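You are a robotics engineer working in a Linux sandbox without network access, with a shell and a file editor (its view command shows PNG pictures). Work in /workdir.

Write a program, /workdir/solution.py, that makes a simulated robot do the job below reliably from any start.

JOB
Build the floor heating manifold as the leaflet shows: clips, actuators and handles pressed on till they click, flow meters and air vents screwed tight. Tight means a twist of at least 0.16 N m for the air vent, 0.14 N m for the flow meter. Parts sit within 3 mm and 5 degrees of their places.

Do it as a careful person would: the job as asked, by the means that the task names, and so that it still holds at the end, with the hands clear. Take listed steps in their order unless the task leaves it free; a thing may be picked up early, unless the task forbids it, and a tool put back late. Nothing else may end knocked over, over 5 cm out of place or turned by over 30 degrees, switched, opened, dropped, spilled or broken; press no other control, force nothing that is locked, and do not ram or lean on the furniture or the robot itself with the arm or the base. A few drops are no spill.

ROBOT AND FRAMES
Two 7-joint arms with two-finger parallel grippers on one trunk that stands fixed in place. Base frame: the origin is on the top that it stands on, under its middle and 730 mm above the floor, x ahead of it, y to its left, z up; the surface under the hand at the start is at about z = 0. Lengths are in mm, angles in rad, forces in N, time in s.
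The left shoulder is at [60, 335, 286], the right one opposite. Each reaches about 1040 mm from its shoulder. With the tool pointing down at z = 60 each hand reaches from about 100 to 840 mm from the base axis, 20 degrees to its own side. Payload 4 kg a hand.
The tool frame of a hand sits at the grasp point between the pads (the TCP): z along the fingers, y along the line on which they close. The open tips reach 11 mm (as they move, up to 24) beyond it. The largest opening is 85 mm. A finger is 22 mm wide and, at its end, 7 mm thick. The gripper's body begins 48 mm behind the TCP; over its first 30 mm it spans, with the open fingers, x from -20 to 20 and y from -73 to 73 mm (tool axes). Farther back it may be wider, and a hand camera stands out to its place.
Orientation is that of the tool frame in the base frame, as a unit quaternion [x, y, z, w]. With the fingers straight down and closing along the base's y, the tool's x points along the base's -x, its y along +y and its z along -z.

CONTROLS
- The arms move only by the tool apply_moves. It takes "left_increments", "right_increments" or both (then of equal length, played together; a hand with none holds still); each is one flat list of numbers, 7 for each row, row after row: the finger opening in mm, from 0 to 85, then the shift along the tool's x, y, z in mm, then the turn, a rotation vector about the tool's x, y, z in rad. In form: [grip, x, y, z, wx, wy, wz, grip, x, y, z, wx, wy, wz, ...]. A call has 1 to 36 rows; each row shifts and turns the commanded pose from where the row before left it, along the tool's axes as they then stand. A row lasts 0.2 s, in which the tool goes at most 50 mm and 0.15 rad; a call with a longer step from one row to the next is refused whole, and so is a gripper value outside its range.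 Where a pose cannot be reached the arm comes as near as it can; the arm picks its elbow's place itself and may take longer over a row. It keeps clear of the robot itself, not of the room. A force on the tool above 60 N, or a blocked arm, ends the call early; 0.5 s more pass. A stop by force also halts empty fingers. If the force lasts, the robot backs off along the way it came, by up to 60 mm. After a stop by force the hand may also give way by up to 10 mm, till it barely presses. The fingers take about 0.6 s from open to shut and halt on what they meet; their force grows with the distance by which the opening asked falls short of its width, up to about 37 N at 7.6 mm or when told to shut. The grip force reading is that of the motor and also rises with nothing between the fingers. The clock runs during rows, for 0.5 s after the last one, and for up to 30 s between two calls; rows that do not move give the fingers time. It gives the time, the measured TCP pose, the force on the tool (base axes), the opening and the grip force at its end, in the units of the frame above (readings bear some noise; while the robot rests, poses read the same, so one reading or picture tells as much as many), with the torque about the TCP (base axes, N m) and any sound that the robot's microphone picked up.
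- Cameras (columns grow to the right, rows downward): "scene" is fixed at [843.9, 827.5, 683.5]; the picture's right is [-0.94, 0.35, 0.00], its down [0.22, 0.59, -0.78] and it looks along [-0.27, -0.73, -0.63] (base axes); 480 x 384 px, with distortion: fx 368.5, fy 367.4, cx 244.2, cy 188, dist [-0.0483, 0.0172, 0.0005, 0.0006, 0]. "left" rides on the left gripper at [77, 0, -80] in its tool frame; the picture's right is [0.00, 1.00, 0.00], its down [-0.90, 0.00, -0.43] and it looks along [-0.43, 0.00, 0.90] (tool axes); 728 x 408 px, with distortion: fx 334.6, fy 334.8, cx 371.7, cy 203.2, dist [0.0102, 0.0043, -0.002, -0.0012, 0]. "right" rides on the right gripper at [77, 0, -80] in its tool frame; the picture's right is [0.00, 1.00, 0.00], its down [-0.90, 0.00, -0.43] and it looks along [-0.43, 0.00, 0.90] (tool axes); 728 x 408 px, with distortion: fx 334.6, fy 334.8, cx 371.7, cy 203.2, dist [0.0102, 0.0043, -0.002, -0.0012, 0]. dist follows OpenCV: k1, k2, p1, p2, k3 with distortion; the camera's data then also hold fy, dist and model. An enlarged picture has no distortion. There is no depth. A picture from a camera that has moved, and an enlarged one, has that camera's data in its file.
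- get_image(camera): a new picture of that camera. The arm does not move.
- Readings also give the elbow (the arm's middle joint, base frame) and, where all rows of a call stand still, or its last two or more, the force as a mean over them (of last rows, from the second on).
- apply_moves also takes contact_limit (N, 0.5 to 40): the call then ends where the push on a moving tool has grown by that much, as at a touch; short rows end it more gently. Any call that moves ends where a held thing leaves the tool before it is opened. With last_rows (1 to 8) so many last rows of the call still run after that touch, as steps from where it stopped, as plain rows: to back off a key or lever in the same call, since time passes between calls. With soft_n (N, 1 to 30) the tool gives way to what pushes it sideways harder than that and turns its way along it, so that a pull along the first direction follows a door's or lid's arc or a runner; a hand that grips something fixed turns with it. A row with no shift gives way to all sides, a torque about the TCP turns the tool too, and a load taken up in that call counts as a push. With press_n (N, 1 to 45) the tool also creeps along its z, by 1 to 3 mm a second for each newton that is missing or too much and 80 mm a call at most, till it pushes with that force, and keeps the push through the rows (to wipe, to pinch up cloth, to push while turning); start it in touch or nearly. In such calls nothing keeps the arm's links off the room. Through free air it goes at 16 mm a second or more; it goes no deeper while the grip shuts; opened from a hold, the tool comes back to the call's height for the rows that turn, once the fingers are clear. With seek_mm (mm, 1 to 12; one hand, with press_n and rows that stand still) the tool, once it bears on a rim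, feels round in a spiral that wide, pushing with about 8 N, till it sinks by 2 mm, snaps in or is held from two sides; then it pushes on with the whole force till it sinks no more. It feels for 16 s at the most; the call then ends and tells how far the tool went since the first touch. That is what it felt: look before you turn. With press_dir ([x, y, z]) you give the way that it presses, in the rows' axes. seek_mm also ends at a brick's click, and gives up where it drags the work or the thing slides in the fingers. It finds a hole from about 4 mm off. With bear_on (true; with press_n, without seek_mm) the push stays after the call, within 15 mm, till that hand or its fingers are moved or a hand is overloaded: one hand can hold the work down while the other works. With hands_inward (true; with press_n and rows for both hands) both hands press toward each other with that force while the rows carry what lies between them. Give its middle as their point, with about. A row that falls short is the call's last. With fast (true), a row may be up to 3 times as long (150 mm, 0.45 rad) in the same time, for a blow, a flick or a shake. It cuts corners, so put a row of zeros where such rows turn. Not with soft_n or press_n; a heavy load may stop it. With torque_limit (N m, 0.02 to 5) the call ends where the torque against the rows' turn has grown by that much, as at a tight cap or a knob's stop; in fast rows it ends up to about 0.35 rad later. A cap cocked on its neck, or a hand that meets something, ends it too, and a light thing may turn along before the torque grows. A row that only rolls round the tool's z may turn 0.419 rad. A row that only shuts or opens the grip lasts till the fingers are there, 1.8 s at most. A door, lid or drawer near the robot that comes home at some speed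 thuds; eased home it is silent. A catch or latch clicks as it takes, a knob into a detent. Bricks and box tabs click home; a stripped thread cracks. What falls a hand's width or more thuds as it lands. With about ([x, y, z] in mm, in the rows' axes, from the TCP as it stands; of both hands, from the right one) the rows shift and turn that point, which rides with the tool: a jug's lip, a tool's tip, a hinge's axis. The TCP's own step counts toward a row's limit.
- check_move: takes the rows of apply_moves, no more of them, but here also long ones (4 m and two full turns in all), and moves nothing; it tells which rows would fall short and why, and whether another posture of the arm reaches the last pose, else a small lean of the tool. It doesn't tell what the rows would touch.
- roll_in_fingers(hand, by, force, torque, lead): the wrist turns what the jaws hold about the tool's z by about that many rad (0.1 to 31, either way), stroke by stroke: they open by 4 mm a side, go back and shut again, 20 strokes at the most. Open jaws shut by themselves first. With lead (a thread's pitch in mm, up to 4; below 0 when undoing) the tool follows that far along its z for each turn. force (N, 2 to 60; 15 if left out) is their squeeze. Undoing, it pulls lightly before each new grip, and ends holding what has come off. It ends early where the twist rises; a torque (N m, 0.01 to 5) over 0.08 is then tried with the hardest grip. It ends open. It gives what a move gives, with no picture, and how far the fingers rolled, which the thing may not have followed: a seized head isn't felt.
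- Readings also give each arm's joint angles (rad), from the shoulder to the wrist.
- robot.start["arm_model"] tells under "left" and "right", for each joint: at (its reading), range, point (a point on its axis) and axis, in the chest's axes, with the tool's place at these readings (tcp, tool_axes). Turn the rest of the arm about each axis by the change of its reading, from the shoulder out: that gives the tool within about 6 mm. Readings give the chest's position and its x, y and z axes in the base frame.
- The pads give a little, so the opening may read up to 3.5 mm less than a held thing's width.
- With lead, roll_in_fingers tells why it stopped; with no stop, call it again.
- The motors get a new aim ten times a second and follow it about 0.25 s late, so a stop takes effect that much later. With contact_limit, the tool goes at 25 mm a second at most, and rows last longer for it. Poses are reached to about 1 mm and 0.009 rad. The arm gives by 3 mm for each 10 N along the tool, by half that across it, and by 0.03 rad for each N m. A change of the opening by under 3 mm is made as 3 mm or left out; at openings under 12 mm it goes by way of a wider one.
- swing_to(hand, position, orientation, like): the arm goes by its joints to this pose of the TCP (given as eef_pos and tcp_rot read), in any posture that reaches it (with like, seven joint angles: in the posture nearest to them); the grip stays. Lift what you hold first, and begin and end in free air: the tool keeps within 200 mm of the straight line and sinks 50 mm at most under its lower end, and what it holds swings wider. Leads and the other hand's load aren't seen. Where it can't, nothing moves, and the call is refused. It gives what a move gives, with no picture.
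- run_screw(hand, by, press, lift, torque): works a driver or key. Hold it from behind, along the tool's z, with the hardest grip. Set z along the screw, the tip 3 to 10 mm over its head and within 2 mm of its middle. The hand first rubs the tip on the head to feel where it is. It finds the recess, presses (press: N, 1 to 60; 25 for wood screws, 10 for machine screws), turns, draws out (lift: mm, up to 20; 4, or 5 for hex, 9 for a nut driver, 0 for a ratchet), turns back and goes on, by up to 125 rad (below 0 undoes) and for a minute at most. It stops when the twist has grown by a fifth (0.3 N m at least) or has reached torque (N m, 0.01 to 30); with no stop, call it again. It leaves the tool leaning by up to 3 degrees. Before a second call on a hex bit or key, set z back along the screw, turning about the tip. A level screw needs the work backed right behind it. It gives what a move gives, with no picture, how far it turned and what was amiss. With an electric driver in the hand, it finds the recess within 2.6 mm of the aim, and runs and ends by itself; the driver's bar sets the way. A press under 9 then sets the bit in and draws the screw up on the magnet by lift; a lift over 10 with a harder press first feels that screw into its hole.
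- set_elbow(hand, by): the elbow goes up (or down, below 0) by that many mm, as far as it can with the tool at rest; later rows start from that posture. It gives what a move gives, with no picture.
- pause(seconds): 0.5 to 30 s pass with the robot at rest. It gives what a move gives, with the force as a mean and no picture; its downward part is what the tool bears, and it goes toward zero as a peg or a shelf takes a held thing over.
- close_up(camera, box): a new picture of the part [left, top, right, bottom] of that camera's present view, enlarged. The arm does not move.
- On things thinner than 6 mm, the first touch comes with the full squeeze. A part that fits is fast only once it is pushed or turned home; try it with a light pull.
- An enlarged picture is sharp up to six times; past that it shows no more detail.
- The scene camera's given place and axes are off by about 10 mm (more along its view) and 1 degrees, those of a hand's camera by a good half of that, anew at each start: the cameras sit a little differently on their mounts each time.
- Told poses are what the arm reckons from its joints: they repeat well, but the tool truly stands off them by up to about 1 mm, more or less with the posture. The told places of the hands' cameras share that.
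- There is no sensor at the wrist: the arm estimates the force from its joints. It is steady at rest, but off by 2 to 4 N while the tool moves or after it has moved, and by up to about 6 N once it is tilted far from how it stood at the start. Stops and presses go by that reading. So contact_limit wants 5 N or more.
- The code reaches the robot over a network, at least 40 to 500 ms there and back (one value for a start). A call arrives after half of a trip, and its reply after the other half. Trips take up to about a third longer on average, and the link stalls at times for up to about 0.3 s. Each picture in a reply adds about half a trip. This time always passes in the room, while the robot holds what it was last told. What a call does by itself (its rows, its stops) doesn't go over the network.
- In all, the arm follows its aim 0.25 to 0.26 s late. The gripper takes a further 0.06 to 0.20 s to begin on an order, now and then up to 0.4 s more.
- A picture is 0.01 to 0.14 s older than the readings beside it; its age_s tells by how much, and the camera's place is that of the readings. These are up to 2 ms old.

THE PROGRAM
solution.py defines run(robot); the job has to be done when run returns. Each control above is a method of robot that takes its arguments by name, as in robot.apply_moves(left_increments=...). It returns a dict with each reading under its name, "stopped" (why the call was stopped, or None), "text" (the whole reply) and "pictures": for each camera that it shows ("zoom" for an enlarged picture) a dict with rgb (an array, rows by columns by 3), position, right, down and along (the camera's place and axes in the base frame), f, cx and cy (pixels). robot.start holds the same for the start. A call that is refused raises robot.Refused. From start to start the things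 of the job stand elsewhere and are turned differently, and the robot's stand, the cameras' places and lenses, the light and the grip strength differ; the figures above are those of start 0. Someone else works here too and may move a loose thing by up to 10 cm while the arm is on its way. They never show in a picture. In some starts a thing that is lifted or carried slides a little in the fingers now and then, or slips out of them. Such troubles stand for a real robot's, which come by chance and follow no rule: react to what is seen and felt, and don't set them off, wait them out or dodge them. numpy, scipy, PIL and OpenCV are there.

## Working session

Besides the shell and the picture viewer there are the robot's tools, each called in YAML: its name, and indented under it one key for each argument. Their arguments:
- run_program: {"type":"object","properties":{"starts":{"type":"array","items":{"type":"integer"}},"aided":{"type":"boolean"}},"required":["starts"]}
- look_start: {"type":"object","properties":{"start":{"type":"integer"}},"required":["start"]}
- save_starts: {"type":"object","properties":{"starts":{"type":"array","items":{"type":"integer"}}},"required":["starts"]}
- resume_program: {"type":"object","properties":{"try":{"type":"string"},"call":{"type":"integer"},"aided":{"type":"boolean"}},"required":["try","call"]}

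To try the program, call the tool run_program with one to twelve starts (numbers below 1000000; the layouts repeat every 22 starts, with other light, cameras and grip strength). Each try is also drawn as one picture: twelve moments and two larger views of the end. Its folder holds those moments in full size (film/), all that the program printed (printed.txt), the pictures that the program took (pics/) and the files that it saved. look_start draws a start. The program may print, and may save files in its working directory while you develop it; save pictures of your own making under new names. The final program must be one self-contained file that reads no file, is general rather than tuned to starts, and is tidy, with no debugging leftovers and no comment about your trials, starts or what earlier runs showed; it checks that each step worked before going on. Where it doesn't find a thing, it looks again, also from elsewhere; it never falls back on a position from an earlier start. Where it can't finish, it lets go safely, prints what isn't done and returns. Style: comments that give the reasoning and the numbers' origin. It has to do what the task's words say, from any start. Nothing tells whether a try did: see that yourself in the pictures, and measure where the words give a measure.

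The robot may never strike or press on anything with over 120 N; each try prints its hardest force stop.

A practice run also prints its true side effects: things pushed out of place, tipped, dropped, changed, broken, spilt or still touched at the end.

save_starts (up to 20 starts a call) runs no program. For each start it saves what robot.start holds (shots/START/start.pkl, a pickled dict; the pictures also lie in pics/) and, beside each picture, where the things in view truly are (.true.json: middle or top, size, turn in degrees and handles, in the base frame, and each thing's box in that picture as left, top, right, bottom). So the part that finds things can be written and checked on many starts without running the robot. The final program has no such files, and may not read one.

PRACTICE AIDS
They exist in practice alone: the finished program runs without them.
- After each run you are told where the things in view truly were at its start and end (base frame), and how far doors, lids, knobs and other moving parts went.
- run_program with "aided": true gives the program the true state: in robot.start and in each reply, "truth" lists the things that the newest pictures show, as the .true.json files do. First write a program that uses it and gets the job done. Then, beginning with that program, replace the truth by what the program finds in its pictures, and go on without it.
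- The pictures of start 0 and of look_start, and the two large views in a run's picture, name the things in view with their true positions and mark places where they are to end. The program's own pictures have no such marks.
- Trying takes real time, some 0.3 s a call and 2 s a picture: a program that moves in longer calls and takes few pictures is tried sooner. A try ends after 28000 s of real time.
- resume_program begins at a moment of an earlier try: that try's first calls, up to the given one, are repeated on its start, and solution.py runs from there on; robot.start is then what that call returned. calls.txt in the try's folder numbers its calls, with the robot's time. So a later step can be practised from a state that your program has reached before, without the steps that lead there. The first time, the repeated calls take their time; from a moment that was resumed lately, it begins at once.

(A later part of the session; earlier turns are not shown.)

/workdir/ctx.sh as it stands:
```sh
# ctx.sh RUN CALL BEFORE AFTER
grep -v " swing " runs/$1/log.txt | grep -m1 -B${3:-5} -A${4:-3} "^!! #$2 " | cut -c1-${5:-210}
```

run_program:
  starts: [43,50,46,47,49,30,31,32,33,34]

```text
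start 43: the program ran to its end; ended at 2641 s after 895 calls; force stops 0; side effects: none; picture: runs/031_start43/film.png
truly, at the start (base frame, mm): flow bar middle [511.0, -29.0, 52.0], turned 45.0 degrees; dial thermometer middle [795.0, 170.0, 36.0], turned 45.0 degrees; return bar middle [558.0, -76.0, 52.0], turned 45.0 degrees; dial thermometer middle [746.0, 121.0, 36.0], turned 45.0 degrees; saddle clip middle [416.0, -299.0, 14.0], turned -45.0 degrees; saddle clip middle [149.0, -342.0, 9.0], turned -137.0 degrees; saddle clip middle [290.0, -423.0, 14.0], turned -64.0 degrees; saddle clip middle [290.0, -239.0, 24.0], turned 102.0 degrees; flow meter middle [521.0, 257.0, 26.0], turned -20.0 degrees; flow meter middle [646.0, 268.0, 26.0], turned -139.0 degrees; flow meter middle [636.0, 213.0, 26.0], turned 51.0 degrees; flow meter middle [608.0, 336.0, 26.0], turned -90.0 degrees; air vent middle [558.0, 290.0, 30.0], turned -98.0 degrees; air vent middle [731.0, 338.0, 30.0], turned -134.0 degrees; loop actuator middle [289.0, -110.0, 34.0], turned 180.0 degrees; loop actuator middle [200.0, -203.0, 40.0], turned 45.0 degrees
truly, at the end (base frame, mm): flow bar middle [387.0, 95.0, 63.0], turned 45.0 degrees; dial thermometer middle [305.0, 14.0, 96.0], turned -153.0 degrees; return bar middle [455.0, 28.0, 63.0], turned 45.0 degrees; dial thermometer middle [374.0, -55.0, 96.0], turned -140.0 degrees; saddle clip middle [396.0, -31.0, 69.0], turned -135.0 degrees; saddle clip middle [484.0, 193.0, 69.0], turned 45.0 degrees; saddle clip middle [552.0, 125.0, 69.0], turned -135.0 degrees; saddle clip middle [329.0, 37.0, 69.0], turned -135.0 degrees; flow meter middle [389.0, 97.0, 109.0], turned -24.0 degrees; flow meter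 middle [460.0, 168.0, 109.0], turned -41.0 degrees; flow meter middle [424.0, 132.0, 109.0], turned 116.0 degrees; flow meter middle [354.0, 62.0, 109.0], turned -54.0 degrees; air vent middle [509.0, 217.0, 106.0], turned 94.0 degrees; air vent middle [576.0, 150.0, 106.0], turned 132.0 degrees; loop actuator middle [422.0, -6.0, 106.0], turned -75.0 degrees; loop actuator middle [492.0, 65.0, 106.0], turned 75.0 degrees

start 50: the simulator could not run this start; take another

start 46: the program ran to its end; ended at 2354 s after 775 calls; force stops 0; side effects: none; picture: runs/031_start46/film.png
truly, at the start (base frame, mm): flow bar middle [582.0, 40.0, 52.0], turned 90.0 degrees; dial thermometer middle [642.0, 383.0, 36.0], turned 90.0 degrees; return bar middle [648.0, 40.0, 52.0], turned 90.0 degrees; dial thermometer middle [642.0, 313.0, 36.0], turned 90.0 degrees; saddle clip middle [598.0, -205.0, 24.0], turned 101.0 degrees; saddle clip middle [568.0, -247.0, 29.0], turned 90.0 degrees; saddle clip middle [665.0, -281.0, 24.0], turned 27.0 degrees; saddle clip middle [597.0, -365.0, 24.0], turned -79.0 degrees; flow meter middle [626.0, 253.0, 26.0], turned -111.0 degrees; flow meter middle [566.0, 384.0, 26.0], turned -34.0 degrees; flow meter middle [527.0, 263.0, 26.0], turned -5.0 degrees; flow meter middle [427.0, 407.0, 26.0], turned 119.0 degrees; air vent middle [433.0, 257.0, 30.0], turned -117.0 degrees; air vent middle [379.0, 416.0, 30.0], turned -57.0 degrees; loop actuator middle [299.0, -239.0, 19.0], turned 178.0 degrees; loop actuator middle [456.0, -151.0, 34.0], turned -177.0 degrees
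truly, at the end (base frame, mm): flow bar middle [406.0, 41.0, 63.0], turned 90.0 degrees; dial thermometer middle [407.0, -75.0, 96.0], turned 91.0 degrees; return bar middle [502.0, 40.0, 63.0], turned 90.0 degrees; dial thermometer middle [501.0, -75.0, 96.0], turned 88.0 degrees; saddle clip middle [406.0, 178.0, 69.0], turned -90.0 degrees; saddle clip middle [406.0, -42.0, 69.0], turned 90.0 degrees; saddle clip middle [502.0, 178.0, 69.0], turned -90.0 degrees; saddle clip middle [502.0, -42.0, 69.0], turned -90.0 degrees; flow meter middle [406.0, 43.0, 109.0], turned 48.0 degrees; flow meter middle [406.0, 93.0, 109.0], turned 99.0 degrees; flow meter middle [406.0, 143.0, 109.0], turned -19.0 degrees; flow meter middle [406.0, -7.0, 109.0], turned 47.0 degrees; air vent middle [406.0, 213.0, 106.0], turned 51.0 degrees; air vent middle [502.0, 213.0, 106.0], turned 78.0 degrees; loop actuator middle [502.0, -7.0, 106.0], turned 133.0 degrees; loop actuator middle [502.0, 143.0, 106.0], turned -53.0 degrees

start 47: the program ran to its end; ended at 2288 s after 773 calls; force stops 0; side effects: none; picture: runs/031_start47/film.png
truly, at the start (base frame, mm): flow bar middle [582.0, 40.0, 52.0], turned 90.0 degrees; dial thermometer middle [642.0, 383.0, 36.0], turned 90.0 degrees; return bar middle [648.0, 40.0, 52.0], turned 90.0 degrees; dial thermometer middle [642.0, 313.0, 36.0], turned 90.0 degrees; saddle clip middle [568.0, -197.0, 29.0], turned 90.0 degrees; saddle clip middle [672.0, -393.0, 17.0], turned -90.0 degrees; saddle clip middle [555.0, -247.0, 24.0], turned 64.0 degrees; saddle clip middle [525.0, -409.0, 14.0], turned -153.0 degrees; flow meter middle [391.0, 506.0, 11.0], turned -53.0 degrees; flow meter middle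 [380.0, 424.0, 26.0], turned 147.0 degrees; flow meter middle [556.0, 321.0, 26.0], turned 136.0 degrees; flow meter middle [623.0, 428.0, 26.0], turned -81.0 degrees; air vent middle [226.0, 337.0, 15.0], turned 167.0 degrees; air vent middle [495.0, 443.0, 30.0], turned -112.0 degrees; loop actuator middle [468.0, -295.0, 34.0], turned 152.0 degrees; loop actuator middle [442.0, -151.0, 34.0], turned 160.0 degrees
truly, at the end (base frame, mm): flow bar middle [406.0, 40.0, 63.0], turned 90.0 degrees; dial thermometer middle [407.0, -75.0, 96.0], turned 88.0 degrees; return bar middle [502.0, 40.0, 63.0], turned 90.0 degrees; dial thermometer middle [502.0, -75.0, 96.0], turned 90.0 degrees; saddle clip middle [407.0, -42.0, 69.0], turned 90.0 degrees; saddle clip middle [406.0, 178.0, 69.0], turned -90.0 degrees; saddle clip middle [503.0, -42.0, 69.0], turned -90.0 degrees; saddle clip middle [502.0, 178.0, 69.0], turned -90.0 degrees; flow meter middle [406.0, -7.0, 109.0], turned 2.0 degrees; flow meter middle [406.0, 93.0, 109.0], turned 19.0 degrees; flow meter middle [406.0, 143.0, 109.0], turned 98.0 degrees; flow meter middle [406.0, 43.0, 109.0], turned 110.0 degrees; air vent middle [502.0, 212.0, 106.0], turned -43.0 degrees; air vent middle [406.0, 213.0, 106.0], turned 106.0 degrees; loop actuator middle [502.0, 42.0, 106.0], turned 12.0 degrees; loop actuator middle [502.0, 142.0, 106.0], turned 24.0 degrees

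start 49: the program ran to its end; ended at 2494 s after 840 calls; force stops 0; side effects: none; picture: runs/031_start49/film.png
truly, at the start (base frame, mm): flow bar middle [582.0, 40.0, 52.0], turned 90.0 degrees; dial thermometer middle [642.0, 383.0, 36.0], turned 90.0 degrees; return bar middle [648.0, 40.0, 52.0], turned 90.0 degrees; dial thermometer middle [642.0, 313.0, 36.0], turned 90.0 degrees; saddle clip middle [613.0, -195.0, 24.0], turned 2.0 degrees; saddle clip middle [554.0, -354.0, 24.0], turned 36.0 degrees; saddle clip middle [627.0, -340.0, 24.0], turned -156.0 degrees; saddle clip middle [668.0, -404.0, 9.0], turned -169.0 degrees; flow meter middle [518.0, 299.0, 26.0], turned -178.0 degrees; flow meter middle [430.0, 450.0, 26.0], turned 74.0 degrees; flow meter middle [453.0, 264.0, 26.0], turned -11.0 degrees; flow meter middle [374.0, 374.0, 26.0], turned 60.0 degrees; air vent middle [629.0, 257.0, 30.0], turned -127.0 degrees; air vent middle [557.0, 432.0, 30.0], turned 95.0 degrees; loop actuator middle [396.0, -213.0, 34.0], turned -79.0 degrees; loop actuator middle [464.0, -231.0, 34.0], turned 81.0 degrees
truly, at the end (base frame, mm): flow bar middle [406.0, 40.0, 63.0], turned 90.0 degrees; dial thermometer middle [407.0, -75.0, 96.0], turned 90.0 degrees; return bar middle [502.0, 42.0, 63.0], turned 90.0 degrees; dial thermometer middle [502.0, -74.0, 96.0], turned 93.0 degrees; saddle clip middle [406.0, -41.0, 69.0], turned -90.0 degrees; saddle clip middle [502.0, -41.0, 69.0], turned -90.0 degrees; saddle clip middle [406.0, 179.0, 69.0], turned -90.0 degrees; saddle clip middle [502.0, 179.0, 69.0], turned -90.0 degrees; flow meter middle [406.0, -7.0, 109.0], turned 73.0 degrees; flow meter middle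 [406.0, 143.0, 109.0], turned 104.0 degrees; flow meter middle [406.0, 43.0, 109.0], turned 43.0 degrees; flow meter middle [406.0, 93.0, 109.0], turned 38.0 degrees; air vent middle [502.0, 214.0, 106.0], turned 89.0 degrees; air vent middle [406.0, 213.0, 106.0], turned 112.0 degrees; loop actuator middle [502.0, -6.0, 106.0], turned -90.0 degrees; loop actuator middle [502.0, 144.0, 106.0], turned -68.0 degrees

start 30: the program ran to its end; ended at 493 s after 197 calls; force stops 0; side effects: none; picture: runs/031_start30/film.png
truly, at the start (base frame, mm): flow bar middle [582.0, -10.0, 52.0], turned 90.0 degrees; dial thermometer middle [642.0, 333.0, 36.0], turned 90.0 degrees; return bar middle [648.0, -10.0, 52.0], turned 90.0 degrees; dial thermometer middle [642.0, 263.0, 36.0], turned 90.0 degrees; saddle clip middle [568.0, -247.0, 29.0], turned 90.0 degrees; saddle clip middle [581.0, -331.0, 24.0], turned -169.0 degrees; saddle clip middle [648.0, -368.0, 24.0], turned -117.0 degrees; saddle clip middle [530.0, -423.0, 24.0], turned -136.0 degrees; flow meter middle [256.0, 369.0, 11.0], turned 161.0 degrees; flow meter middle [657.0, 463.0, 11.0], turned -94.0 degrees; flow meter middle [381.0, 257.0, 26.0], turned 60.0 degrees; flow meter middle [574.0, 372.0, 26.0], turned -149.0 degrees; air vent middle [549.0, 282.0, 30.0], turned -14.0 degrees; air vent middle [513.0, 382.0, 30.0], turned -123.0 degrees; loop actuator middle [469.0, -241.0, 34.0], turned -63.0 degrees; loop actuator middle [479.0, -305.0, 34.0], turned -157.0 degrees
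truly, at the end (base frame, mm): flow bar middle [456.0, -10.0, 36.0], turned 89.0 degrees; dial thermometer middle [642.0, 333.0, 36.0], turned 90.0 degrees; return bar middle [648.0, -10.0, 52.0], turned 90.0 degrees; dial thermometer middle [642.0, 263.0, 36.0], turned 90.0 degrees; saddle clip middle [568.0, -247.0, 29.0], turned 90.0 degrees; saddle clip middle [581.0, -331.0, 24.0], turned -169.0 degrees; saddle clip middle [648.0, -368.0, 24.0], turned -121.0 degrees; saddle clip middle [530.0, -423.0, 24.0], turned -136.0 degrees; flow meter middle [256.0, 369.0, 11.0], turned 161.0 degrees; flow meter middle [657.0, 463.0, 11.0], turned -94.0 degrees; flow meter middle [381.0, 257.0, 26.0], turned 60.0 degrees; flow meter middle [574.0, 372.0, 26.0], turned -149.0 degrees; air vent middle [549.0, 282.0, 30.0], turned -14.0 degrees; air vent middle [513.0, 382.0, 30.0], turned -123.0 degrees; loop actuator middle [455.0, -381.0, 40.0], turned -37.0 degrees; loop actuator middle [479.0, -305.0, 34.0], turned -157.0 degrees

start 31: the program ran to its end; ended at 2197 s after 733 calls; force stops 0; side effects: mf meter2 on the floor; picture: runs/031_start31/film.png
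truly, at the start (base frame, mm): flow bar middle [582.0, 40.0, 52.0], turned 90.0 degrees; dial thermometer middle [642.0, 383.0, 36.0], turned 90.0 degrees; return bar middle [648.0, 40.0, 52.0], turned 90.0 degrees; dial thermometer middle [642.0, 313.0, 36.0], turned 90.0 degrees; saddle clip middle [568.0, -321.0, 24.0], turned -105.0 degrees; saddle clip middle [531.0, -402.0, 17.0], turned -47.0 degrees; saddle clip middle [630.0, -209.0, 24.0], turned 163.0 degrees; saddle clip middle [631.0, -323.0, 24.0], turned -60.0 degrees; flow meter middle [546.0, 269.0, 26.0], turned 8.0 degrees; flow meter middle [447.0, 379.0, 26.0], turned 83.0 degrees; flow meter middle [483.0, 248.0, 26.0], turned -152.0 degrees; flow meter middle [392.0, 353.0, 26.0], turned 40.0 degrees; air vent middle [392.0, 460.0, 30.0], turned -163.0 degrees; air vent middle [535.0, 408.0, 30.0], turned -127.0 degrees; loop actuator middle [525.0, -178.0, 34.0], turned -14.0 degrees; loop actuator middle [485.0, -302.0, 40.0], turned 90.0 degrees
truly, at the end (base frame, mm): flow bar middle [406.0, 41.0, 63.0], turned 90.0 degrees; dial thermometer middle [642.0, 383.0, 36.0], turned 90.0 degrees; return bar middle [502.0, 41.0, 63.0], turned 90.0 degrees; dial thermometer middle [642.0, 313.0, 36.0], turned 90.0 degrees; saddle clip middle [406.0, 178.0, 69.0], turned -90.0 degrees; saddle clip middle [502.0, -42.0, 69.0], turned -90.0 degrees; saddle clip middle [502.0, 178.0, 69.0], turned -90.0 degrees; saddle clip middle [406.0, -42.0, 69.0], turned -90.0 degrees; flow meter middle [406.0, 44.0, 109.0], turned -169.0 degrees; flow meter middle [-15.0, -73.0, -719.0], turned -70.0 degrees; flow meter middle [407.0, 144.0, 109.0], turned 75.0 degrees; flow meter middle [406.0, 94.0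, 109.0], turned 169.0 degrees; air vent middle [392.0, 460.0, 30.0], turned -163.0 degrees; air vent middle [535.0, 408.0, 30.0], turned -127.0 degrees; loop actuator middle [535.0, -212.0, 40.0], turned 139.0 degrees; loop actuator middle [485.0, -302.0, 40.0], turned 90.0 degrees

start 32: the program ran to its end; ended at 402 s after 151 calls; force stops 0; side effects: none; picture: runs/031_start32/film.png
truly, at the start (base frame, mm): flow bar middle [582.0, -60.0, 52.0], turned 90.0 degrees; dial thermometer middle [642.0, 283.0, 36.0], turned 90.0 degrees; return bar middle [648.0, -60.0, 52.0], turned 90.0 degrees; dial thermometer middle [642.0, 213.0, 36.0], turned 90.0 degrees; saddle clip middle [628.0, -341.0, 24.0], turned 41.0 degrees; saddle clip middle [540.0, -345.0, 24.0], turned -24.0 degrees; saddle clip middle [568.0, -397.0, 29.0], turned 90.0 degrees; saddle clip middle [688.0, -372.0, 24.0], turned 11.0 degrees; flow meter middle [363.0, 211.0, 26.0], turned 157.0 degrees; flow meter middle [556.0, 357.0, 26.0], turned 76.0 degrees; flow meter middle [670.0, 351.0, 25.0], turned -170.0 degrees; flow meter middle [504.0, 282.0, 26.0], turned 157.0 degrees; air vent middle [432.0, 205.0, 30.0], turned -1.0 degrees; air vent middle [412.0, 325.0, 30.0], turned 46.0 degrees; loop actuator middle [485.0, -322.0, 40.0], turned 90.0 degrees; loop actuator middle [485.0, -402.0, 40.0], turned 90.0 degrees
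truly, at the end (base frame, mm): flow bar middle [582.0, -60.0, 52.0], turned 90.0 degrees; dial thermometer middle [642.0, 283.0, 36.0], turned 90.0 degrees; return bar middle [648.0, -60.0, 52.0], turned 90.0 degrees; dial thermometer middle [642.0, 213.0, 36.0], turned 90.0 degrees; saddle clip middle [628.0, -341.0, 24.0], turned 41.0 degrees; saddle clip middle [540.0, -345.0, 24.0], turned -24.0 degrees; saddle clip middle [568.0, -397.0, 29.0], turned 90.0 degrees; saddle clip middle [688.0, -372.0, 24.0], turned 11.0 degrees; flow meter middle [363.0, 211.0, 26.0], turned 157.0 degrees; flow meter middle [556.0, 357.0, 26.0], turned 76.0 degrees; flow meter middle [670.0, 351.0, 25.0], turned -170.0 degrees; flow meter middle [504.0, 282.0, 26.0], turned 157.0 degrees; air vent middle [432.0, 205.0, 30.0], turned -1.0 degrees; air vent middle [412.0, 325.0, 30.0], turned 46.0 degrees; loop actuator middle [485.0, -322.0, 40.0], turned 90.0 degrees; loop actuator middle [485.0, -402.0, 40.0], turned 90.0 degrees

start 33: the program ran to its end; ended at 2307 s after 772 calls; force stops 0; side effects: none; picture: runs/031_start33/film.png
truly, at the start (base frame, mm): flow bar middle [582.0, 40.0, 52.0], turned 90.0 degrees; dial thermometer middle [642.0, 383.0, 36.0], turned 90.0 degrees; return bar middle [648.0, 40.0, 52.0], turned 90.0 degrees; dial thermometer middle [642.0, 313.0, 36.0], turned 90.0 degrees; saddle clip middle [552.0, -245.0, 24.0], turned 146.0 degrees; saddle clip middle [692.0, -370.0, 17.0], turned -51.0 degrees; saddle clip middle [558.0, -318.0, 24.0], turned -179.0 degrees; saddle clip middle [592.0, -400.0, 17.0], turned -79.0 degrees; flow meter middle [386.0, 470.0, 21.0], turned 124.0 degrees; flow meter middle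 [385.0, 423.0, 26.0], turned 49.0 degrees; flow meter middle [261.0, 347.0, 11.0], turned 161.0 degrees; flow meter middle [492.0, 445.0, 26.0], turned 136.0 degrees; air vent middle [528.0, 328.0, 30.0], turned -140.0 degrees; air vent middle [534.0, 391.0, 30.0], turned 119.0 degrees; loop actuator middle [500.0, -354.0, 34.0], turned -180.0 degrees; loop actuator middle [484.0, -269.0, 34.0], turned 170.0 degrees
truly, at the end (base frame, mm): flow bar middle [406.0, 42.0, 63.0], turned 90.0 degrees; dial thermometer middle [405.0, -74.0, 96.0], turned 97.0 degrees; return bar middle [503.0, 42.0, 63.0], turned 90.0 degrees; dial thermometer middle [503.0, -74.0, 96.0], turned 99.0 degrees; saddle clip middle [407.0, 178.0, 69.0], turned -90.0 degrees; saddle clip middle [503.0, 178.0, 69.0], turned 90.0 degrees; saddle clip middle [407.0, -42.0, 69.0], turned -90.0 degrees; saddle clip middle [503.0, -42.0, 69.0], turned -90.0 degrees; flow meter middle [406.0, 94.0, 109.0], turned 74.0 degrees; flow meter middle [406.0, 44.0, 109.0], turned 76.0 degrees; flow meter middle [406.0, 144.0, 109.0], turned -21.0 degrees; flow meter middle [406.0, -6.0, 109.0], turned 154.0 degrees; air vent middle [406.0, 214.0, 106.0], turned 91.0 degrees; air vent middle [502.0, 214.0, 106.0], turned 62.0 degrees; loop actuator middle [503.0, 44.0, 106.0], turned -76.0 degrees; loop actuator middle [502.0, 94.0, 106.0], turned -100.0 degrees

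start 34: the program ran to its end; ended at 2384 s after 813 calls; force stops 0; side effects: none; picture: runs/031_start34/film.png
truly, at the start (base frame, mm): flow bar middle [582.0, -60.0, 52.0], turned 90.0 degrees; dial thermometer middle [642.0, 283.0, 36.0], turned 90.0 degrees; return bar middle [648.0, -60.0, 52.0], turned 90.0 degrees; dial thermometer middle [642.0, 213.0, 36.0], turned 90.0 degrees; saddle clip middle [568.0, -297.0, 29.0], turned 90.0 degrees; saddle clip middle [602.0, -358.0, 24.0], turned 98.0 degrees; saddle clip middle [572.0, -492.0, 17.0], turned -63.0 degrees; saddle clip middle [674.0, -500.0, 9.0], turned -54.0 degrees; flow meter middle [427.0, 211.0, 26.0], turned -101.0 degrees; flow meter middle [548.0, 327.0, 26.0], turned 96.0 degrees; flow meter middle [625.0, 167.0, 26.0], turned -137.0 degrees; flow meter middle [520.0, 395.0, 11.0], turned 88.0 degrees; air vent middle [483.0, 222.0, 30.0], turned -12.0 degrees; air vent middle [365.0, 323.0, 30.0], turned 9.0 degrees; loop actuator middle [503.0, -460.0, 34.0], turned -13.0 degrees; loop actuator middle [426.0, -231.0, 34.0], turned -70.0 degrees
truly, at the end (base frame, mm): flow bar middle [407.0, -60.0, 63.0], turned 90.0 degrees; dial thermometer middle [407.0, -176.0, 96.0], turned 90.0 degrees; return bar middle [503.0, -60.0, 63.0], turned 90.0 degrees; dial thermometer middle [503.0, -175.0, 96.0], turned 91.0 degrees; saddle clip middle [407.0, -142.0, 69.0], turned 91.0 degrees; saddle clip middle [407.0, 78.0, 69.0], turned -90.0 degrees; saddle clip middle [503.0, 78.0, 69.0], turned -90.0 degrees; saddle clip middle [503.0, -142.0, 69.0], turned -89.0 degrees; flow meter middle [406.0, -7.0, 109.0], turned 77.0 degrees; flow meter middle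 [406.0, 43.0, 109.0], turned 134.0 degrees; flow meter middle [407.0, -57.0, 109.0], turned 100.0 degrees; flow meter middle [407.0, -107.0, 109.0], turned 180.0 degrees; air vent middle [406.0, 113.0, 106.0], turned 83.0 degrees; air vent middle [502.0, 113.0, 106.0], turned 96.0 degrees; loop actuator middle [502.0, -57.0, 106.0], turned -84.0 degrees; loop actuator middle [502.0, 43.0, 106.0], turned 121.0 degrees
```

```bash
cd /workdir; for s in 43 46 47 49 30 31 32 33 34; do echo "--- $s"; grep "^!!\|^LEFT\|leant\|^== end" runs/031_start$s/log.txt | cut -c1-170 | uniq | head -24; done; ls runs/031_start50 2>/dev/null
```

```text
--- 43
   #66 apply l {} [211.5 -32.9 119.3] F [-0.4 -3.3 -1.8] Mz 0.40 w 15.9 the left upper arm leant on something, up to 85 N | hardest press of base, trunk or arm so far: 83
!! #66 clearing: a move was stopped: stopped in row 31 (left hand): the arm was blocked (upper arm on something outside); the commanded pose is now the measured one
!! #530 air vent at 145 mm on the return bar: the air vent slipped out of the fingers
!! #645 actuator at -25 mm on the return bar: the actuator slipped out of the fingers
LEFT []
== end #895 cpu 288 pics 241 {'apply_moves': 3799, 'sim': 2641, 'get_image': 120, 'close_up': 130, 'swing_to': 20, 'roll_in_fingers': 1533} 395 MB
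--- 46
LEFT []
== end #775 cpu 255 pics 209 {'apply_moves': 3398, 'sim': 2353, 'get_image': 106, 'close_up': 133, 'roll_in_fingers': 1555} 398 MB
--- 47
!! #230 clip at 110 mm on the return bar: the fingers missed the clip
LEFT []
== end #773 cpu 245 pics 209 {'apply_moves': 3223, 'sim': 2288, 'get_image': 96, 'close_up': 118, 'roll_in_fingers': 1647} 394 MB
--- 49
LEFT []
== end #836 cpu 266 pics 221 {'apply_moves': 3496, 'sim': 2493, 'get_image': 99, 'close_up': 131, 'swing_to': 68, 'roll_in_fingers': 1579} 398 MB
--- 30
!! #93 flow bar: the flow bar slipped out of the fingers
!! #104 flow bar: there is no way to take the flow bar
!! #113 flow bar: there is no way to take the flow bar
!! #122 flow bar: there is no way to take the flow bar
!! #131 flow bar: there is no way to take the flow bar
!! #140 flow bar: there is no way to take the flow bar
!! #149 flow bar: there is no way to take the flow bar
!! #158 flow bar: there is no way to take the flow bar
!! #167 flow bar: there is no way to take the flow bar
!! #176 flow bar: there is no way to take the flow bar
!! #186 flow bar: there is no way to take the flow bar
!! #196 flow bar: there is no way to take the flow bar
!! #196 GAVE UP flow bar: gave up
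LEFT ['clip at -110 mm on the flow bar', 'clip at 110 mm on the flow bar', 'clip at -110 mm on the return bar', 'clip at 110 mm on the return bar', 'flow meter at 75 mm o
== end #197 cpu 112 pics 77 {'apply_moves': 756, 'sim': 493, 'get_image': 70, 'close_up': 5} 402 MB
--- 31
!! #273 clip at 110 mm on the return bar: a move fell short
!! #417 flow meter at -75 mm on the flow bar: the flow meter slipped out of the fingers
!! #437 flow meter at -75 mm on the flow bar: the flow meter slipped out of the fingers
!! #452 flow meter at -75 mm on the flow bar: the flow meter slipped out of the fingers
!! #732 GAVE UP no flow meter is to be found
LEFT ['flow meter at -75 mm on the flow bar', 'air vent at 145 mm on the flow bar', 'air vent at 145 mm on the return bar', 'actuator at 75 mm on the return bar', 'actuat
== end #733 cpu 305 pics 247 {'apply_moves': 3154, 'sim': 2197, 'get_image': 205, 'close_up': 66, 'roll_in_fingers': 814} 405 MB
--- 32
!! #71 clearing: there is no way to take the red handle
!! #79 clearing: there is no way to take the red handle
!! #86 clearing: there is no way to take the red handle
!! #93 clearing: there is no way to take the red handle
!! #100 clearing: there is no way to take the red handle
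!! #107 clearing: there is no way to take the red handle
!! #114 clearing: there is no way to take the red handle
!! #121 clearing: there is no way to take the red handle
!! #128 clearing: there is no way to take the red handle
!! #135 clearing: there is no way to take the red handle
!! #142 clearing: there is no way to take the red handle
!! #149 clearing: there is no way to take the red handle
!! #149 GAVE UP clearing: gave up
LEFT ['clip at -110 mm on the flow bar', 'clip at 110 mm on the flow bar', 'clip at -110 mm on the return bar', 'clip at 110 mm on the return bar', 'flow meter at 75 mm o
== end #151 cpu 117 pics 60 {'apply_moves': 570, 'sim': 401, 'get_image': 63, 'close_up': 1} 396 MB
--- 33
LEFT []
== end #771 cpu 246 pics 204 {'apply_moves': 3268, 'sim': 2306, 'get_image': 88, 'close_up': 120, 'swing_to': 12, 'roll_in_fingers': 1581} 404 MB
--- 34
!! #166 clip at 110 mm on the flow bar: the clip is not where it was
!! #216 clip at -110 mm on the return bar: the clip slipped out of the fingers
!! #308 clip at 110 mm on the return bar: something is in the way of the clip
LEFT []
== end #813 cpu 245 pics 218 {'apply_moves': 3416, 'sim': 2383, 'get_image': 93, 'close_up': 115, 'roll_in_fingers': 1668, 'swing_to': 9} 393 MB
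```

```bash
cd /workdir && echo ---30; sed -n 3,40p runs/031_start30/log.txt | cut -c1-330; echo ---32; sed -n 3,12p runs/031_start32/log.txt | cut -c1-900; echo ---31; sh ctx.sh 031_start31 417 14 42 220; echo ---43; sh ctx.sh 031_start43 66 8 8 260
```

```text
---30
survey [453.8  17.7   0. ] 90.3 ['flow bar[ -28.3 -127.8   52.1] t0 q0.51', 'return bar[ -28.3 -194.    52.1] t0 q0.46', 'leaflet[-29.4 226.1 132. ] t0 q0.00'] 
  flow meter[ 355.  -121.9   26.3] t96 q0.77; blue handle[-288.2 -235.2   19.2] t89 q0.75; red handle[-464.8 -229.5   12. ] t0 q0.67; actuator[-322.8  -23.    34. ] t90 q0.66; blue thermometer[ 246.2 -190.7   38.5] t0 q0.62; air vent[364.7 -61.4  30. ] t90 q0.61; flow meter[ 447.7 -203.4   11.3] t96 q0.59; flow meter[238.2  74.2
  #49 update [-193.1    0. ] actuator[-232.5   48.7   34. ] t89 q0.68; actuator[-259.6  -14.    34. ] t90 q0.67
  #55 update [-232.5   48.7] actuator[-232.3   48.7   34. ] t90 q0.71; actuator[-259.3  -14.    34. ] t90 q0.64
  take r actuator[-232.3   48.7   34. ] t90 q0.71 w38/54 c0.5 lean -29 z 49.9
   #59 see actuator q0.77 [ 0.5 -0.5  0.2] [ 0.  -0.1  0.3]
   #62 apply r {} [-230.8   40.6   50.9] F [ 2.6  0.6 -0.4] Mz 0.14 w 37.2 
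  put [-332.8   60.    49.9] lean -30 tilt 90
   low_way 53 top 82 [[-232, 49], [-232, 0], [-235, 0], [-293, 27], [-341, 60]]
   #64 hand actuator q0.59 [ 0.  -0.2  0.4] [0.1 0.8 0.2]
   #66 apply r {'contact_limit': 5} [-331.9   59.4   50.9] F [0.6 0.2 0.3] Mz 0.06 w 37.2 STOP
  #75 update [-259.3  -14. ] actuator[-259.   -14.1   34. ] t90 q0.72; actuator[-323.   -23.2   34. ] t90 q0.70; clip[-265.2 -113.    29. ] t0 q0.70; actuator[-339.8   59.4   34. ] t90 q0.65
  take r actuator[-259.   -14.1   34. ] t90 q0.72 w38/48 c2.2 lean 40 z 51.1
   #78 see actuator q0.80 [-0.1 -0.3  0.4] [0. 0. 0.]
   #80 apply r {} [-253.   -29.6   52.7] F [ 0.3 -2.3 -0.7] Mz -0.05 w 37.2 
  put [-412.2  -12.1   56.4] lean -50 tilt 0
   low_way 102 top 101 [[-259, -14], [-227, -46], [-227, -46], [-287, -37], [-399, -4]]
   #82 hand actuator q0.60 [0.2 0.  0.7] [-0.1  3.5  0.1]
   #84 apply r {'contact_limit': 5} [-413.1  -13.5   56.5] F [ 1.  -0.3  0. ] Mz 0.27 w 37.2 STOP
== #86 bar red (cpu 76, pics 32, 531 s, sim 223)
  take r flow bar[ -28.3 -127.8   52.1] t0 q0.51 w30/52 c2.2 lean 0 z 72.0
   #89 see flow bar q0.54 [-0.9 -0.3  0.1] [ 0.1  0.  -0.4]
   #91 apply r {} [ -27.8 -128.1   72.6] F [-1.4  1.1 -1.2] Mz 0.14 w 30.0 
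   #93 apply r {'contact_limit': 15} [-27.3  -6.2 113.5] F [ 0.   0.9 -0.5] Mz 0.26 w 0.0 stopped in row 24 (right hand): the held thing left the tool; the commanded pose is now the measured one
!! #93 flow bar: the flow bar slipped out of the fingers
     arms ('r', array([ 0.9,  0.7,  0.4,  1.6, -0.3,  0.9, -2. ]), array([460.2,  -9.6, 113.5]))
== #94 bar red (cpu 78, pics 33, 582 s, sim 245)
   #104 find_bar flow bar[-28.7  -1.8  35.3] t87 q0.40 [-87.4  -0.1  -1. ]
!! #104 flow bar: there is no way to take the flow bar
     arms ('r', array([ 0.5,  0.8,  0.3,  0.9, -0.3,  1.6, -1.3]), array([551.7, -79.1, 245.5]))
== #105 bar red (cpu 81, pics 37, 630 s, sim 270)
   #113 find_bar flow bar[-28.7  -2.   36.2] t88 q0.42 [-88.3  -0.2  -1.1]
!! #113 flow bar: there is no way to take the flow bar
     arms ('r', array([ 0.8,  0.4,  0.4,  1.5, -0.2,  1.2, -1.9]), array([456.6, -88.1, 260. ]))
== #114 bar red (cpu 84, pics 41, 669 s, sim 291)
   #122 find_bar flow bar[-28.5  -1.9  36.2] t87 q0.41 [-87.8  -0.1  -1.1]
!! #122 flow bar: there is no way to take the flow bar
     arms ('r', array([ 0.9,  0.4,  0.5,  1.5, -0.2,  1.3, -1.9]), array([456.5, -87.8, 260.2]))
---32
survey [453.7 -32.3   0. ] 90.0 ['flow bar[ -28.6 -128.1   51.9] t0 q0.55', 'return bar[ -28.9 -194.4   51.9] t0 q0.50', 'leaflet[ -4.6 229.2 132. ] t0 q0.00'] 
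  actuator[-290.1  -30.6   40. ] t0 q0.79; actuator[-370.1  -30.7   40. ] t0 q0.79; red handle[-459.2 -165.5   12.7] t77 q0.75; flow meter[315.1 -50.3  26.3] t96 q0.73; flow meter[ 389.3 -102.    24.5] t90 q0.72; blue handle[-464.   -92.5    8.4] t101 q0.71; actuator[-429.1   -0.1   34. ] t89 q0.71; flow meter[ 383.8 -217.4   26.3] t96 q0.69; clip[-340.  -234.7   22.6] t89 q0.68; flow meter[243.6  90.5  26.3] t96 q0.64; clip[-308.8 -173.4   24. ] t90 q0.63; clip[-365.  -113.9   29. ] t0 q0.62; actuator[-215.7   22.3   34. ] t89 q0.60; air vent[358.3  42.1  30. ] t90 q0.58; air vent[237.6  22.1  30. ] t89 q0.58; red thermometer[ 315.8 -190.    37.6] t0 q0.57; blue thermometer[ 245.1 -188.9   38.4] t0 q0.57; clip[-313.2  -85.7   24. ] t89 q0.53; red handle[-53.6  49.3  14.1] t11 q0.46
  #51 update [-193.1    0. ] actuator[-215.6   22.3   34. ] t90 q0.69; actuator[-290.5  -30.8   42. ] t0 q0.72
  #57 update [-215.6   22.3] actuator[-215.8   22.5   34. ] t89 q0.72; actuator[-290.7  -30.6   42.1] t0 q0.79
  take r actuator[-215.8   22.5   34. ] t89 q0.72 w38/54 c1.2 lean -29 z 50.2
   #61 see actuator q0.70 [ 1.3 -0.9  0.4] [-0.   0.1  0. ]
   #64 apply r {} [-211.7   14.9   51.8] F [ 0.9 -0.6  1.1] Mz -0.09 w 37.5 
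  put [-295.6   64.2   46.7] lean 59 tilt 0
   low_way 127 top 105 [[-215, 22], [-258, -46], [-258, -46], [-279, -103], [-279, 50]]
   #67 hand actuator q0.82 [ 0.1 -0.1 -0.2] [-0.1 -0.8 -0.1]
---31
   #398 apply l {'contact_limit': 5} [-23.9  48.  134. ] F [0.6 1.5 0.5] Mz 0.09 w 15.7 STOP
   high 4.9
   #399 roll_ l {'by': 31, 'force': 20, 'torque': 0.25, 'lead': 1.5} [-23.7  48.1 129.1] F [ 0.8  0.3 -0.2] Mz 0.10 w 24.1 fingers rolled: 15.359 | strokes: 6
   #400 roll_ l {'by': 31, 'force': 20, 'torque': 0.25, 'lead': 1.5} [-24.1  47.7 127.2] F [-0.4 -0.5 -1.8] Mz 0.12 w 24.1 fingers rolled: 3.368 | strokes: 4 | stopped: the twist at the wrist rose to the torque asked for
   #404 local bar [ 0.9 -0.3 -0. ]
   #404 see flow meter q0.75 [-0.1  0.   0.2] [0.3 0.  0.7]
== #404 fetch flow meter at -75 mm on the flow bar (cpu 158, pics 109, 3018 s, sim 1268)
  #411 update [311.2   6.1] flow meter[311.    6.1  26.3] t96 q0.80; air vent[339.9 -82.4  30. ] t90 q0.76; air vent[392.2  62.2  30. ] t90 q0.70
  take l flow meter[311.    6.1  26.3] t96 q0.80 w25/41 c1.2 lean -14 z 45.6
   #414 see flow meter q0.72 [-0.2 -0.3 -0. ] [-0.  -0.  -0.1]
   #416 apply l {} [298.8 -14.9  45.7] F [-0.8 -0.2  1.9] Mz 0.16 w 24.1 
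  put [219.7 -51.7  45.6] lean -14 tilt 96
   low_way 27 top 42 [[311, 6], [286, -10], [261, -26], [240, -40], [240, -40]]
   #417 apply l {} [219.4 -51.3  60.5] F [ 0.6 -0.1 -0.7] Mz 0.14 w 0.0 stopped in row 10 (left hand): the held thing left the tool; the commanded pose is now the measured one
!! #417 flow meter at -75 mm on the flow bar: the flow meter slipped out of the fingers
     arms ('l', array([ 0.1,  0.8, -0.1,  1.7,  0.3,  0.9,  0.6]), array([504.8, 287.4,  60.5]))
  #425 update [240.2 -39.3] flow meter[263.4 -59.5  26.3] t96 q0.81; air vent[339.9 -82.4  30. ] t90 q0.76; blue thermometer[ 244.7 -189.1   36.7] t0 q0.77
== #425 fetch flow meter at -75 mm on the flow bar (cpu 167, pics 116, 3124 s, sim 1324)
  #431 update [263.4 -59.5] flow meter[263.4 -59.2  26.3] t96 q0.79; air vent[340.4 -82.1  30. ] t89 q0.76
  take l flow meter[263.4 -59.2  26.3] t96 q0.79 w16/32 c2.9 lean -39 z 43.7
   #434 see flow meter q0.85 [-0.1 -0.5  0. ] [ 0.  -0.   0.1]
   #436 apply l {} [280.4 -73.4  43.7] F [0.6 0.  0.9] Mz 0.23 w 15.7 
  put [257.2 -69.9  62.2] lean 56 tilt 0
   low_way 130 top 69 [[263, -60], [234, -42], [234, -42], [234, -42], [238, -55]]
   #437 apply l {} [257.3 -69.9  77.6] F [0.4 0.4 0.4] Mz 0.12 w 0.0 stopped in row 35 (left hand): the held thing left the tool; the commanded pose is now the measured one
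!! #437 flow meter at -75 mm on the flow bar: the flow meter slipped out of the fingers
     arms ('l', array([-0.7,  1.3, -0.8,  1.1,  0.1,  1.6,  2.2]), array([523.3, 325.3,  77.6]))
  #445 update [240.1 -60. ] flow meter[236.9 -47.7  43. ] t0 q0.69; air vent[341.2 -81.9  30. ] t89 q0.60; blue thermometer[ 244.9 -188.8   36.8] t0 q0.78; red thermometer[ 314.9 -188.8   36.8] t0 q0.73
== #445 fetch flow meter at -75 mm on the flow bar (cpu 173, pics 123, 3225 s, sim 1374)
  take l flow meter[236.9 -47.7  43. ] t0 q0.69 w16/34 c0.3 lean 0 z 62.0
   #448 see flow meter q0.77 [ 0.3 -0.4 -0. ] [-0.   0.  -2.6]
   #451 apply l {} [237.  -48.6  62.3] F [0.8 0.  1.5] Mz 0.17 w 15.7 
== #451 mount flow meter at -75 mm on the flow bar (cpu 174, pics 124, 3243 s, sim 1385)
   low_way 102 top 139 [[237, -48], [128, -94], [5, -113], [-75, -81], [-75, 43]]
   #452 apply l {} [-74.8 -14.2 145.2] F [ 1.1 -0.5  0. ] Mz 0.08 w 0.0 stopped in row 28 (left hand): the held thing left the tool; the commanded pose is now the measured one
!! #452 flow meter at -75 mm on the flow bar: the flow meter slipped out of the fingers
     arms ('l', array([ 0.9,  0.7,  0.3,  1.4, -0.2,  1.1, -2. ]), array([467.8,  -6.8, 145.2]))
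   #453 apply l {} [-75.  -14.3 178. ] F [ 0.   0.8 -1.1] Mz 0.07 w 0.0 heard: thud, thud, thud, thud
  #460 update [-74.7 -13.8] 
== #460 fetch flow meter at -75 mm on the flow bar (cpu 180, pics 127, 3294 s, sim 1408)
  #498 update [-190.    0.] actuator[-280.6   20.2   40. ] t0 q0.80; actuator[-279.7  -81.1   40. ] t0 q0.81
  #507 update [-80.   0.] 
  #517 update [30.  0.] 
  #526 update [140.   0.] 
  #635 update [-190.    0.] actuator[-280.6   20.3   40. ] t0 q0.79; actuator[-279.8  -81.    40. ] t0 q0.81
  #643 update [-80.   0.] 
  #652 update [30.  0.] 
  #661 update [140.   0.] 
!! #732 GAVE UP no flow meter is to be found
     arms ('r', array([-1.4,  0.4, -0.9,  1.8,  0.3,  1.1, -1.2]), array([ 344. , -556.5,  233.4]))
LEFT ['flow meter at -75 mm on the flow bar', 'air vent at 145 mm on the flow bar', 'air vent at 145 mm on the return bar', 'actuator at 75 mm on the return bar', 'actuator at 25 mm on the return bar', 'actuator at -25 m
== end #733 cpu 305 pics 247 {'apply_moves': 3154, 'sim': 2197, 'get_image': 205, 'close_up': 66, 'roll_in_fingers': 814} 405 MB
---43
  #54 update [-193.1    0. ] actuator[-241.2  -28.3   34. ] t90 q0.67; actuator[-289.9   49.1   40. ] t0 q0.54
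  #60 update [182.3  67.4] flow meter[183.2  67.9  26.3] t96 q0.75; air vent[232.9  64.2  30. ] t89 q0.65
  take l flow meter[183.2  67.9  26.3] t96 q0.75 w16/32 c3.4 lean -29 z 44.4
   #63 see flow meter q0.82 [-1.4  0.3  0. ] [-0.  -0.  -0.4]
   #65 apply l {} [164.4  65.7  46.2] F [ 1.8 -1.7  1.2] Mz 0.19 w 15.9 
  put [282.7 -90.   58.2] lean 66 tilt 0
   low_way 148 top 91 [[182, 68], [235, -34], [235, -34], [235, -34]]
   #66 apply l {} [211.5 -32.9 119.3] F [-0.4 -3.3 -1.8] Mz 0.40 w 15.9 the left upper arm leant on something, up to 85 N | hardest press of base, trunk or arm so far: 83 N | stops so far: 1 | stopped in row 31 (left hand): the arm was blocked (upper arm on so
!! #66 clearing: a move was stopped: stopped in row 31 (left hand): the arm was blocked (upper arm on something outside); the commanded pose is now the measured one
     arms ('l', array([ 1.4,  1.4,  1.4,  2.1,  1. , -0.3, -1.8]), array([612.6, 206.2, 119.3]))
  put [300.  -82.5  46.2] lean -30 tilt 96
   #72 hand flow meter q0.60 [-0.1  0.2  0.7] [0.1 0.4 0.2]
   #74 apply l {'contact_limit': 5} [300.5 -82.3  46.8] F [ 0.7 -1.2  1.9] Mz 0.11 w 15.7 STOP
  #83 update [-193.1    0. ] actuator[-241.2  -28.2   34. ] t90 q0.69; actuator[-289.8   49.    40. ] t0 q0.55
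  #89 update [-241.2  -28.2] actuator[-241.   -28.3   34. ] t90 q0.71; actuator[-289.6   49.2   40. ] t0 q0.65
  take l actuator[-241.   -28.3   34. ] t90 q0.71 w38/54 c0.6 lean 9 z 49.1
   #92 see actuator q0.82 [-0.4  0.4  0.3] [-0.  -0.   0.3]
```

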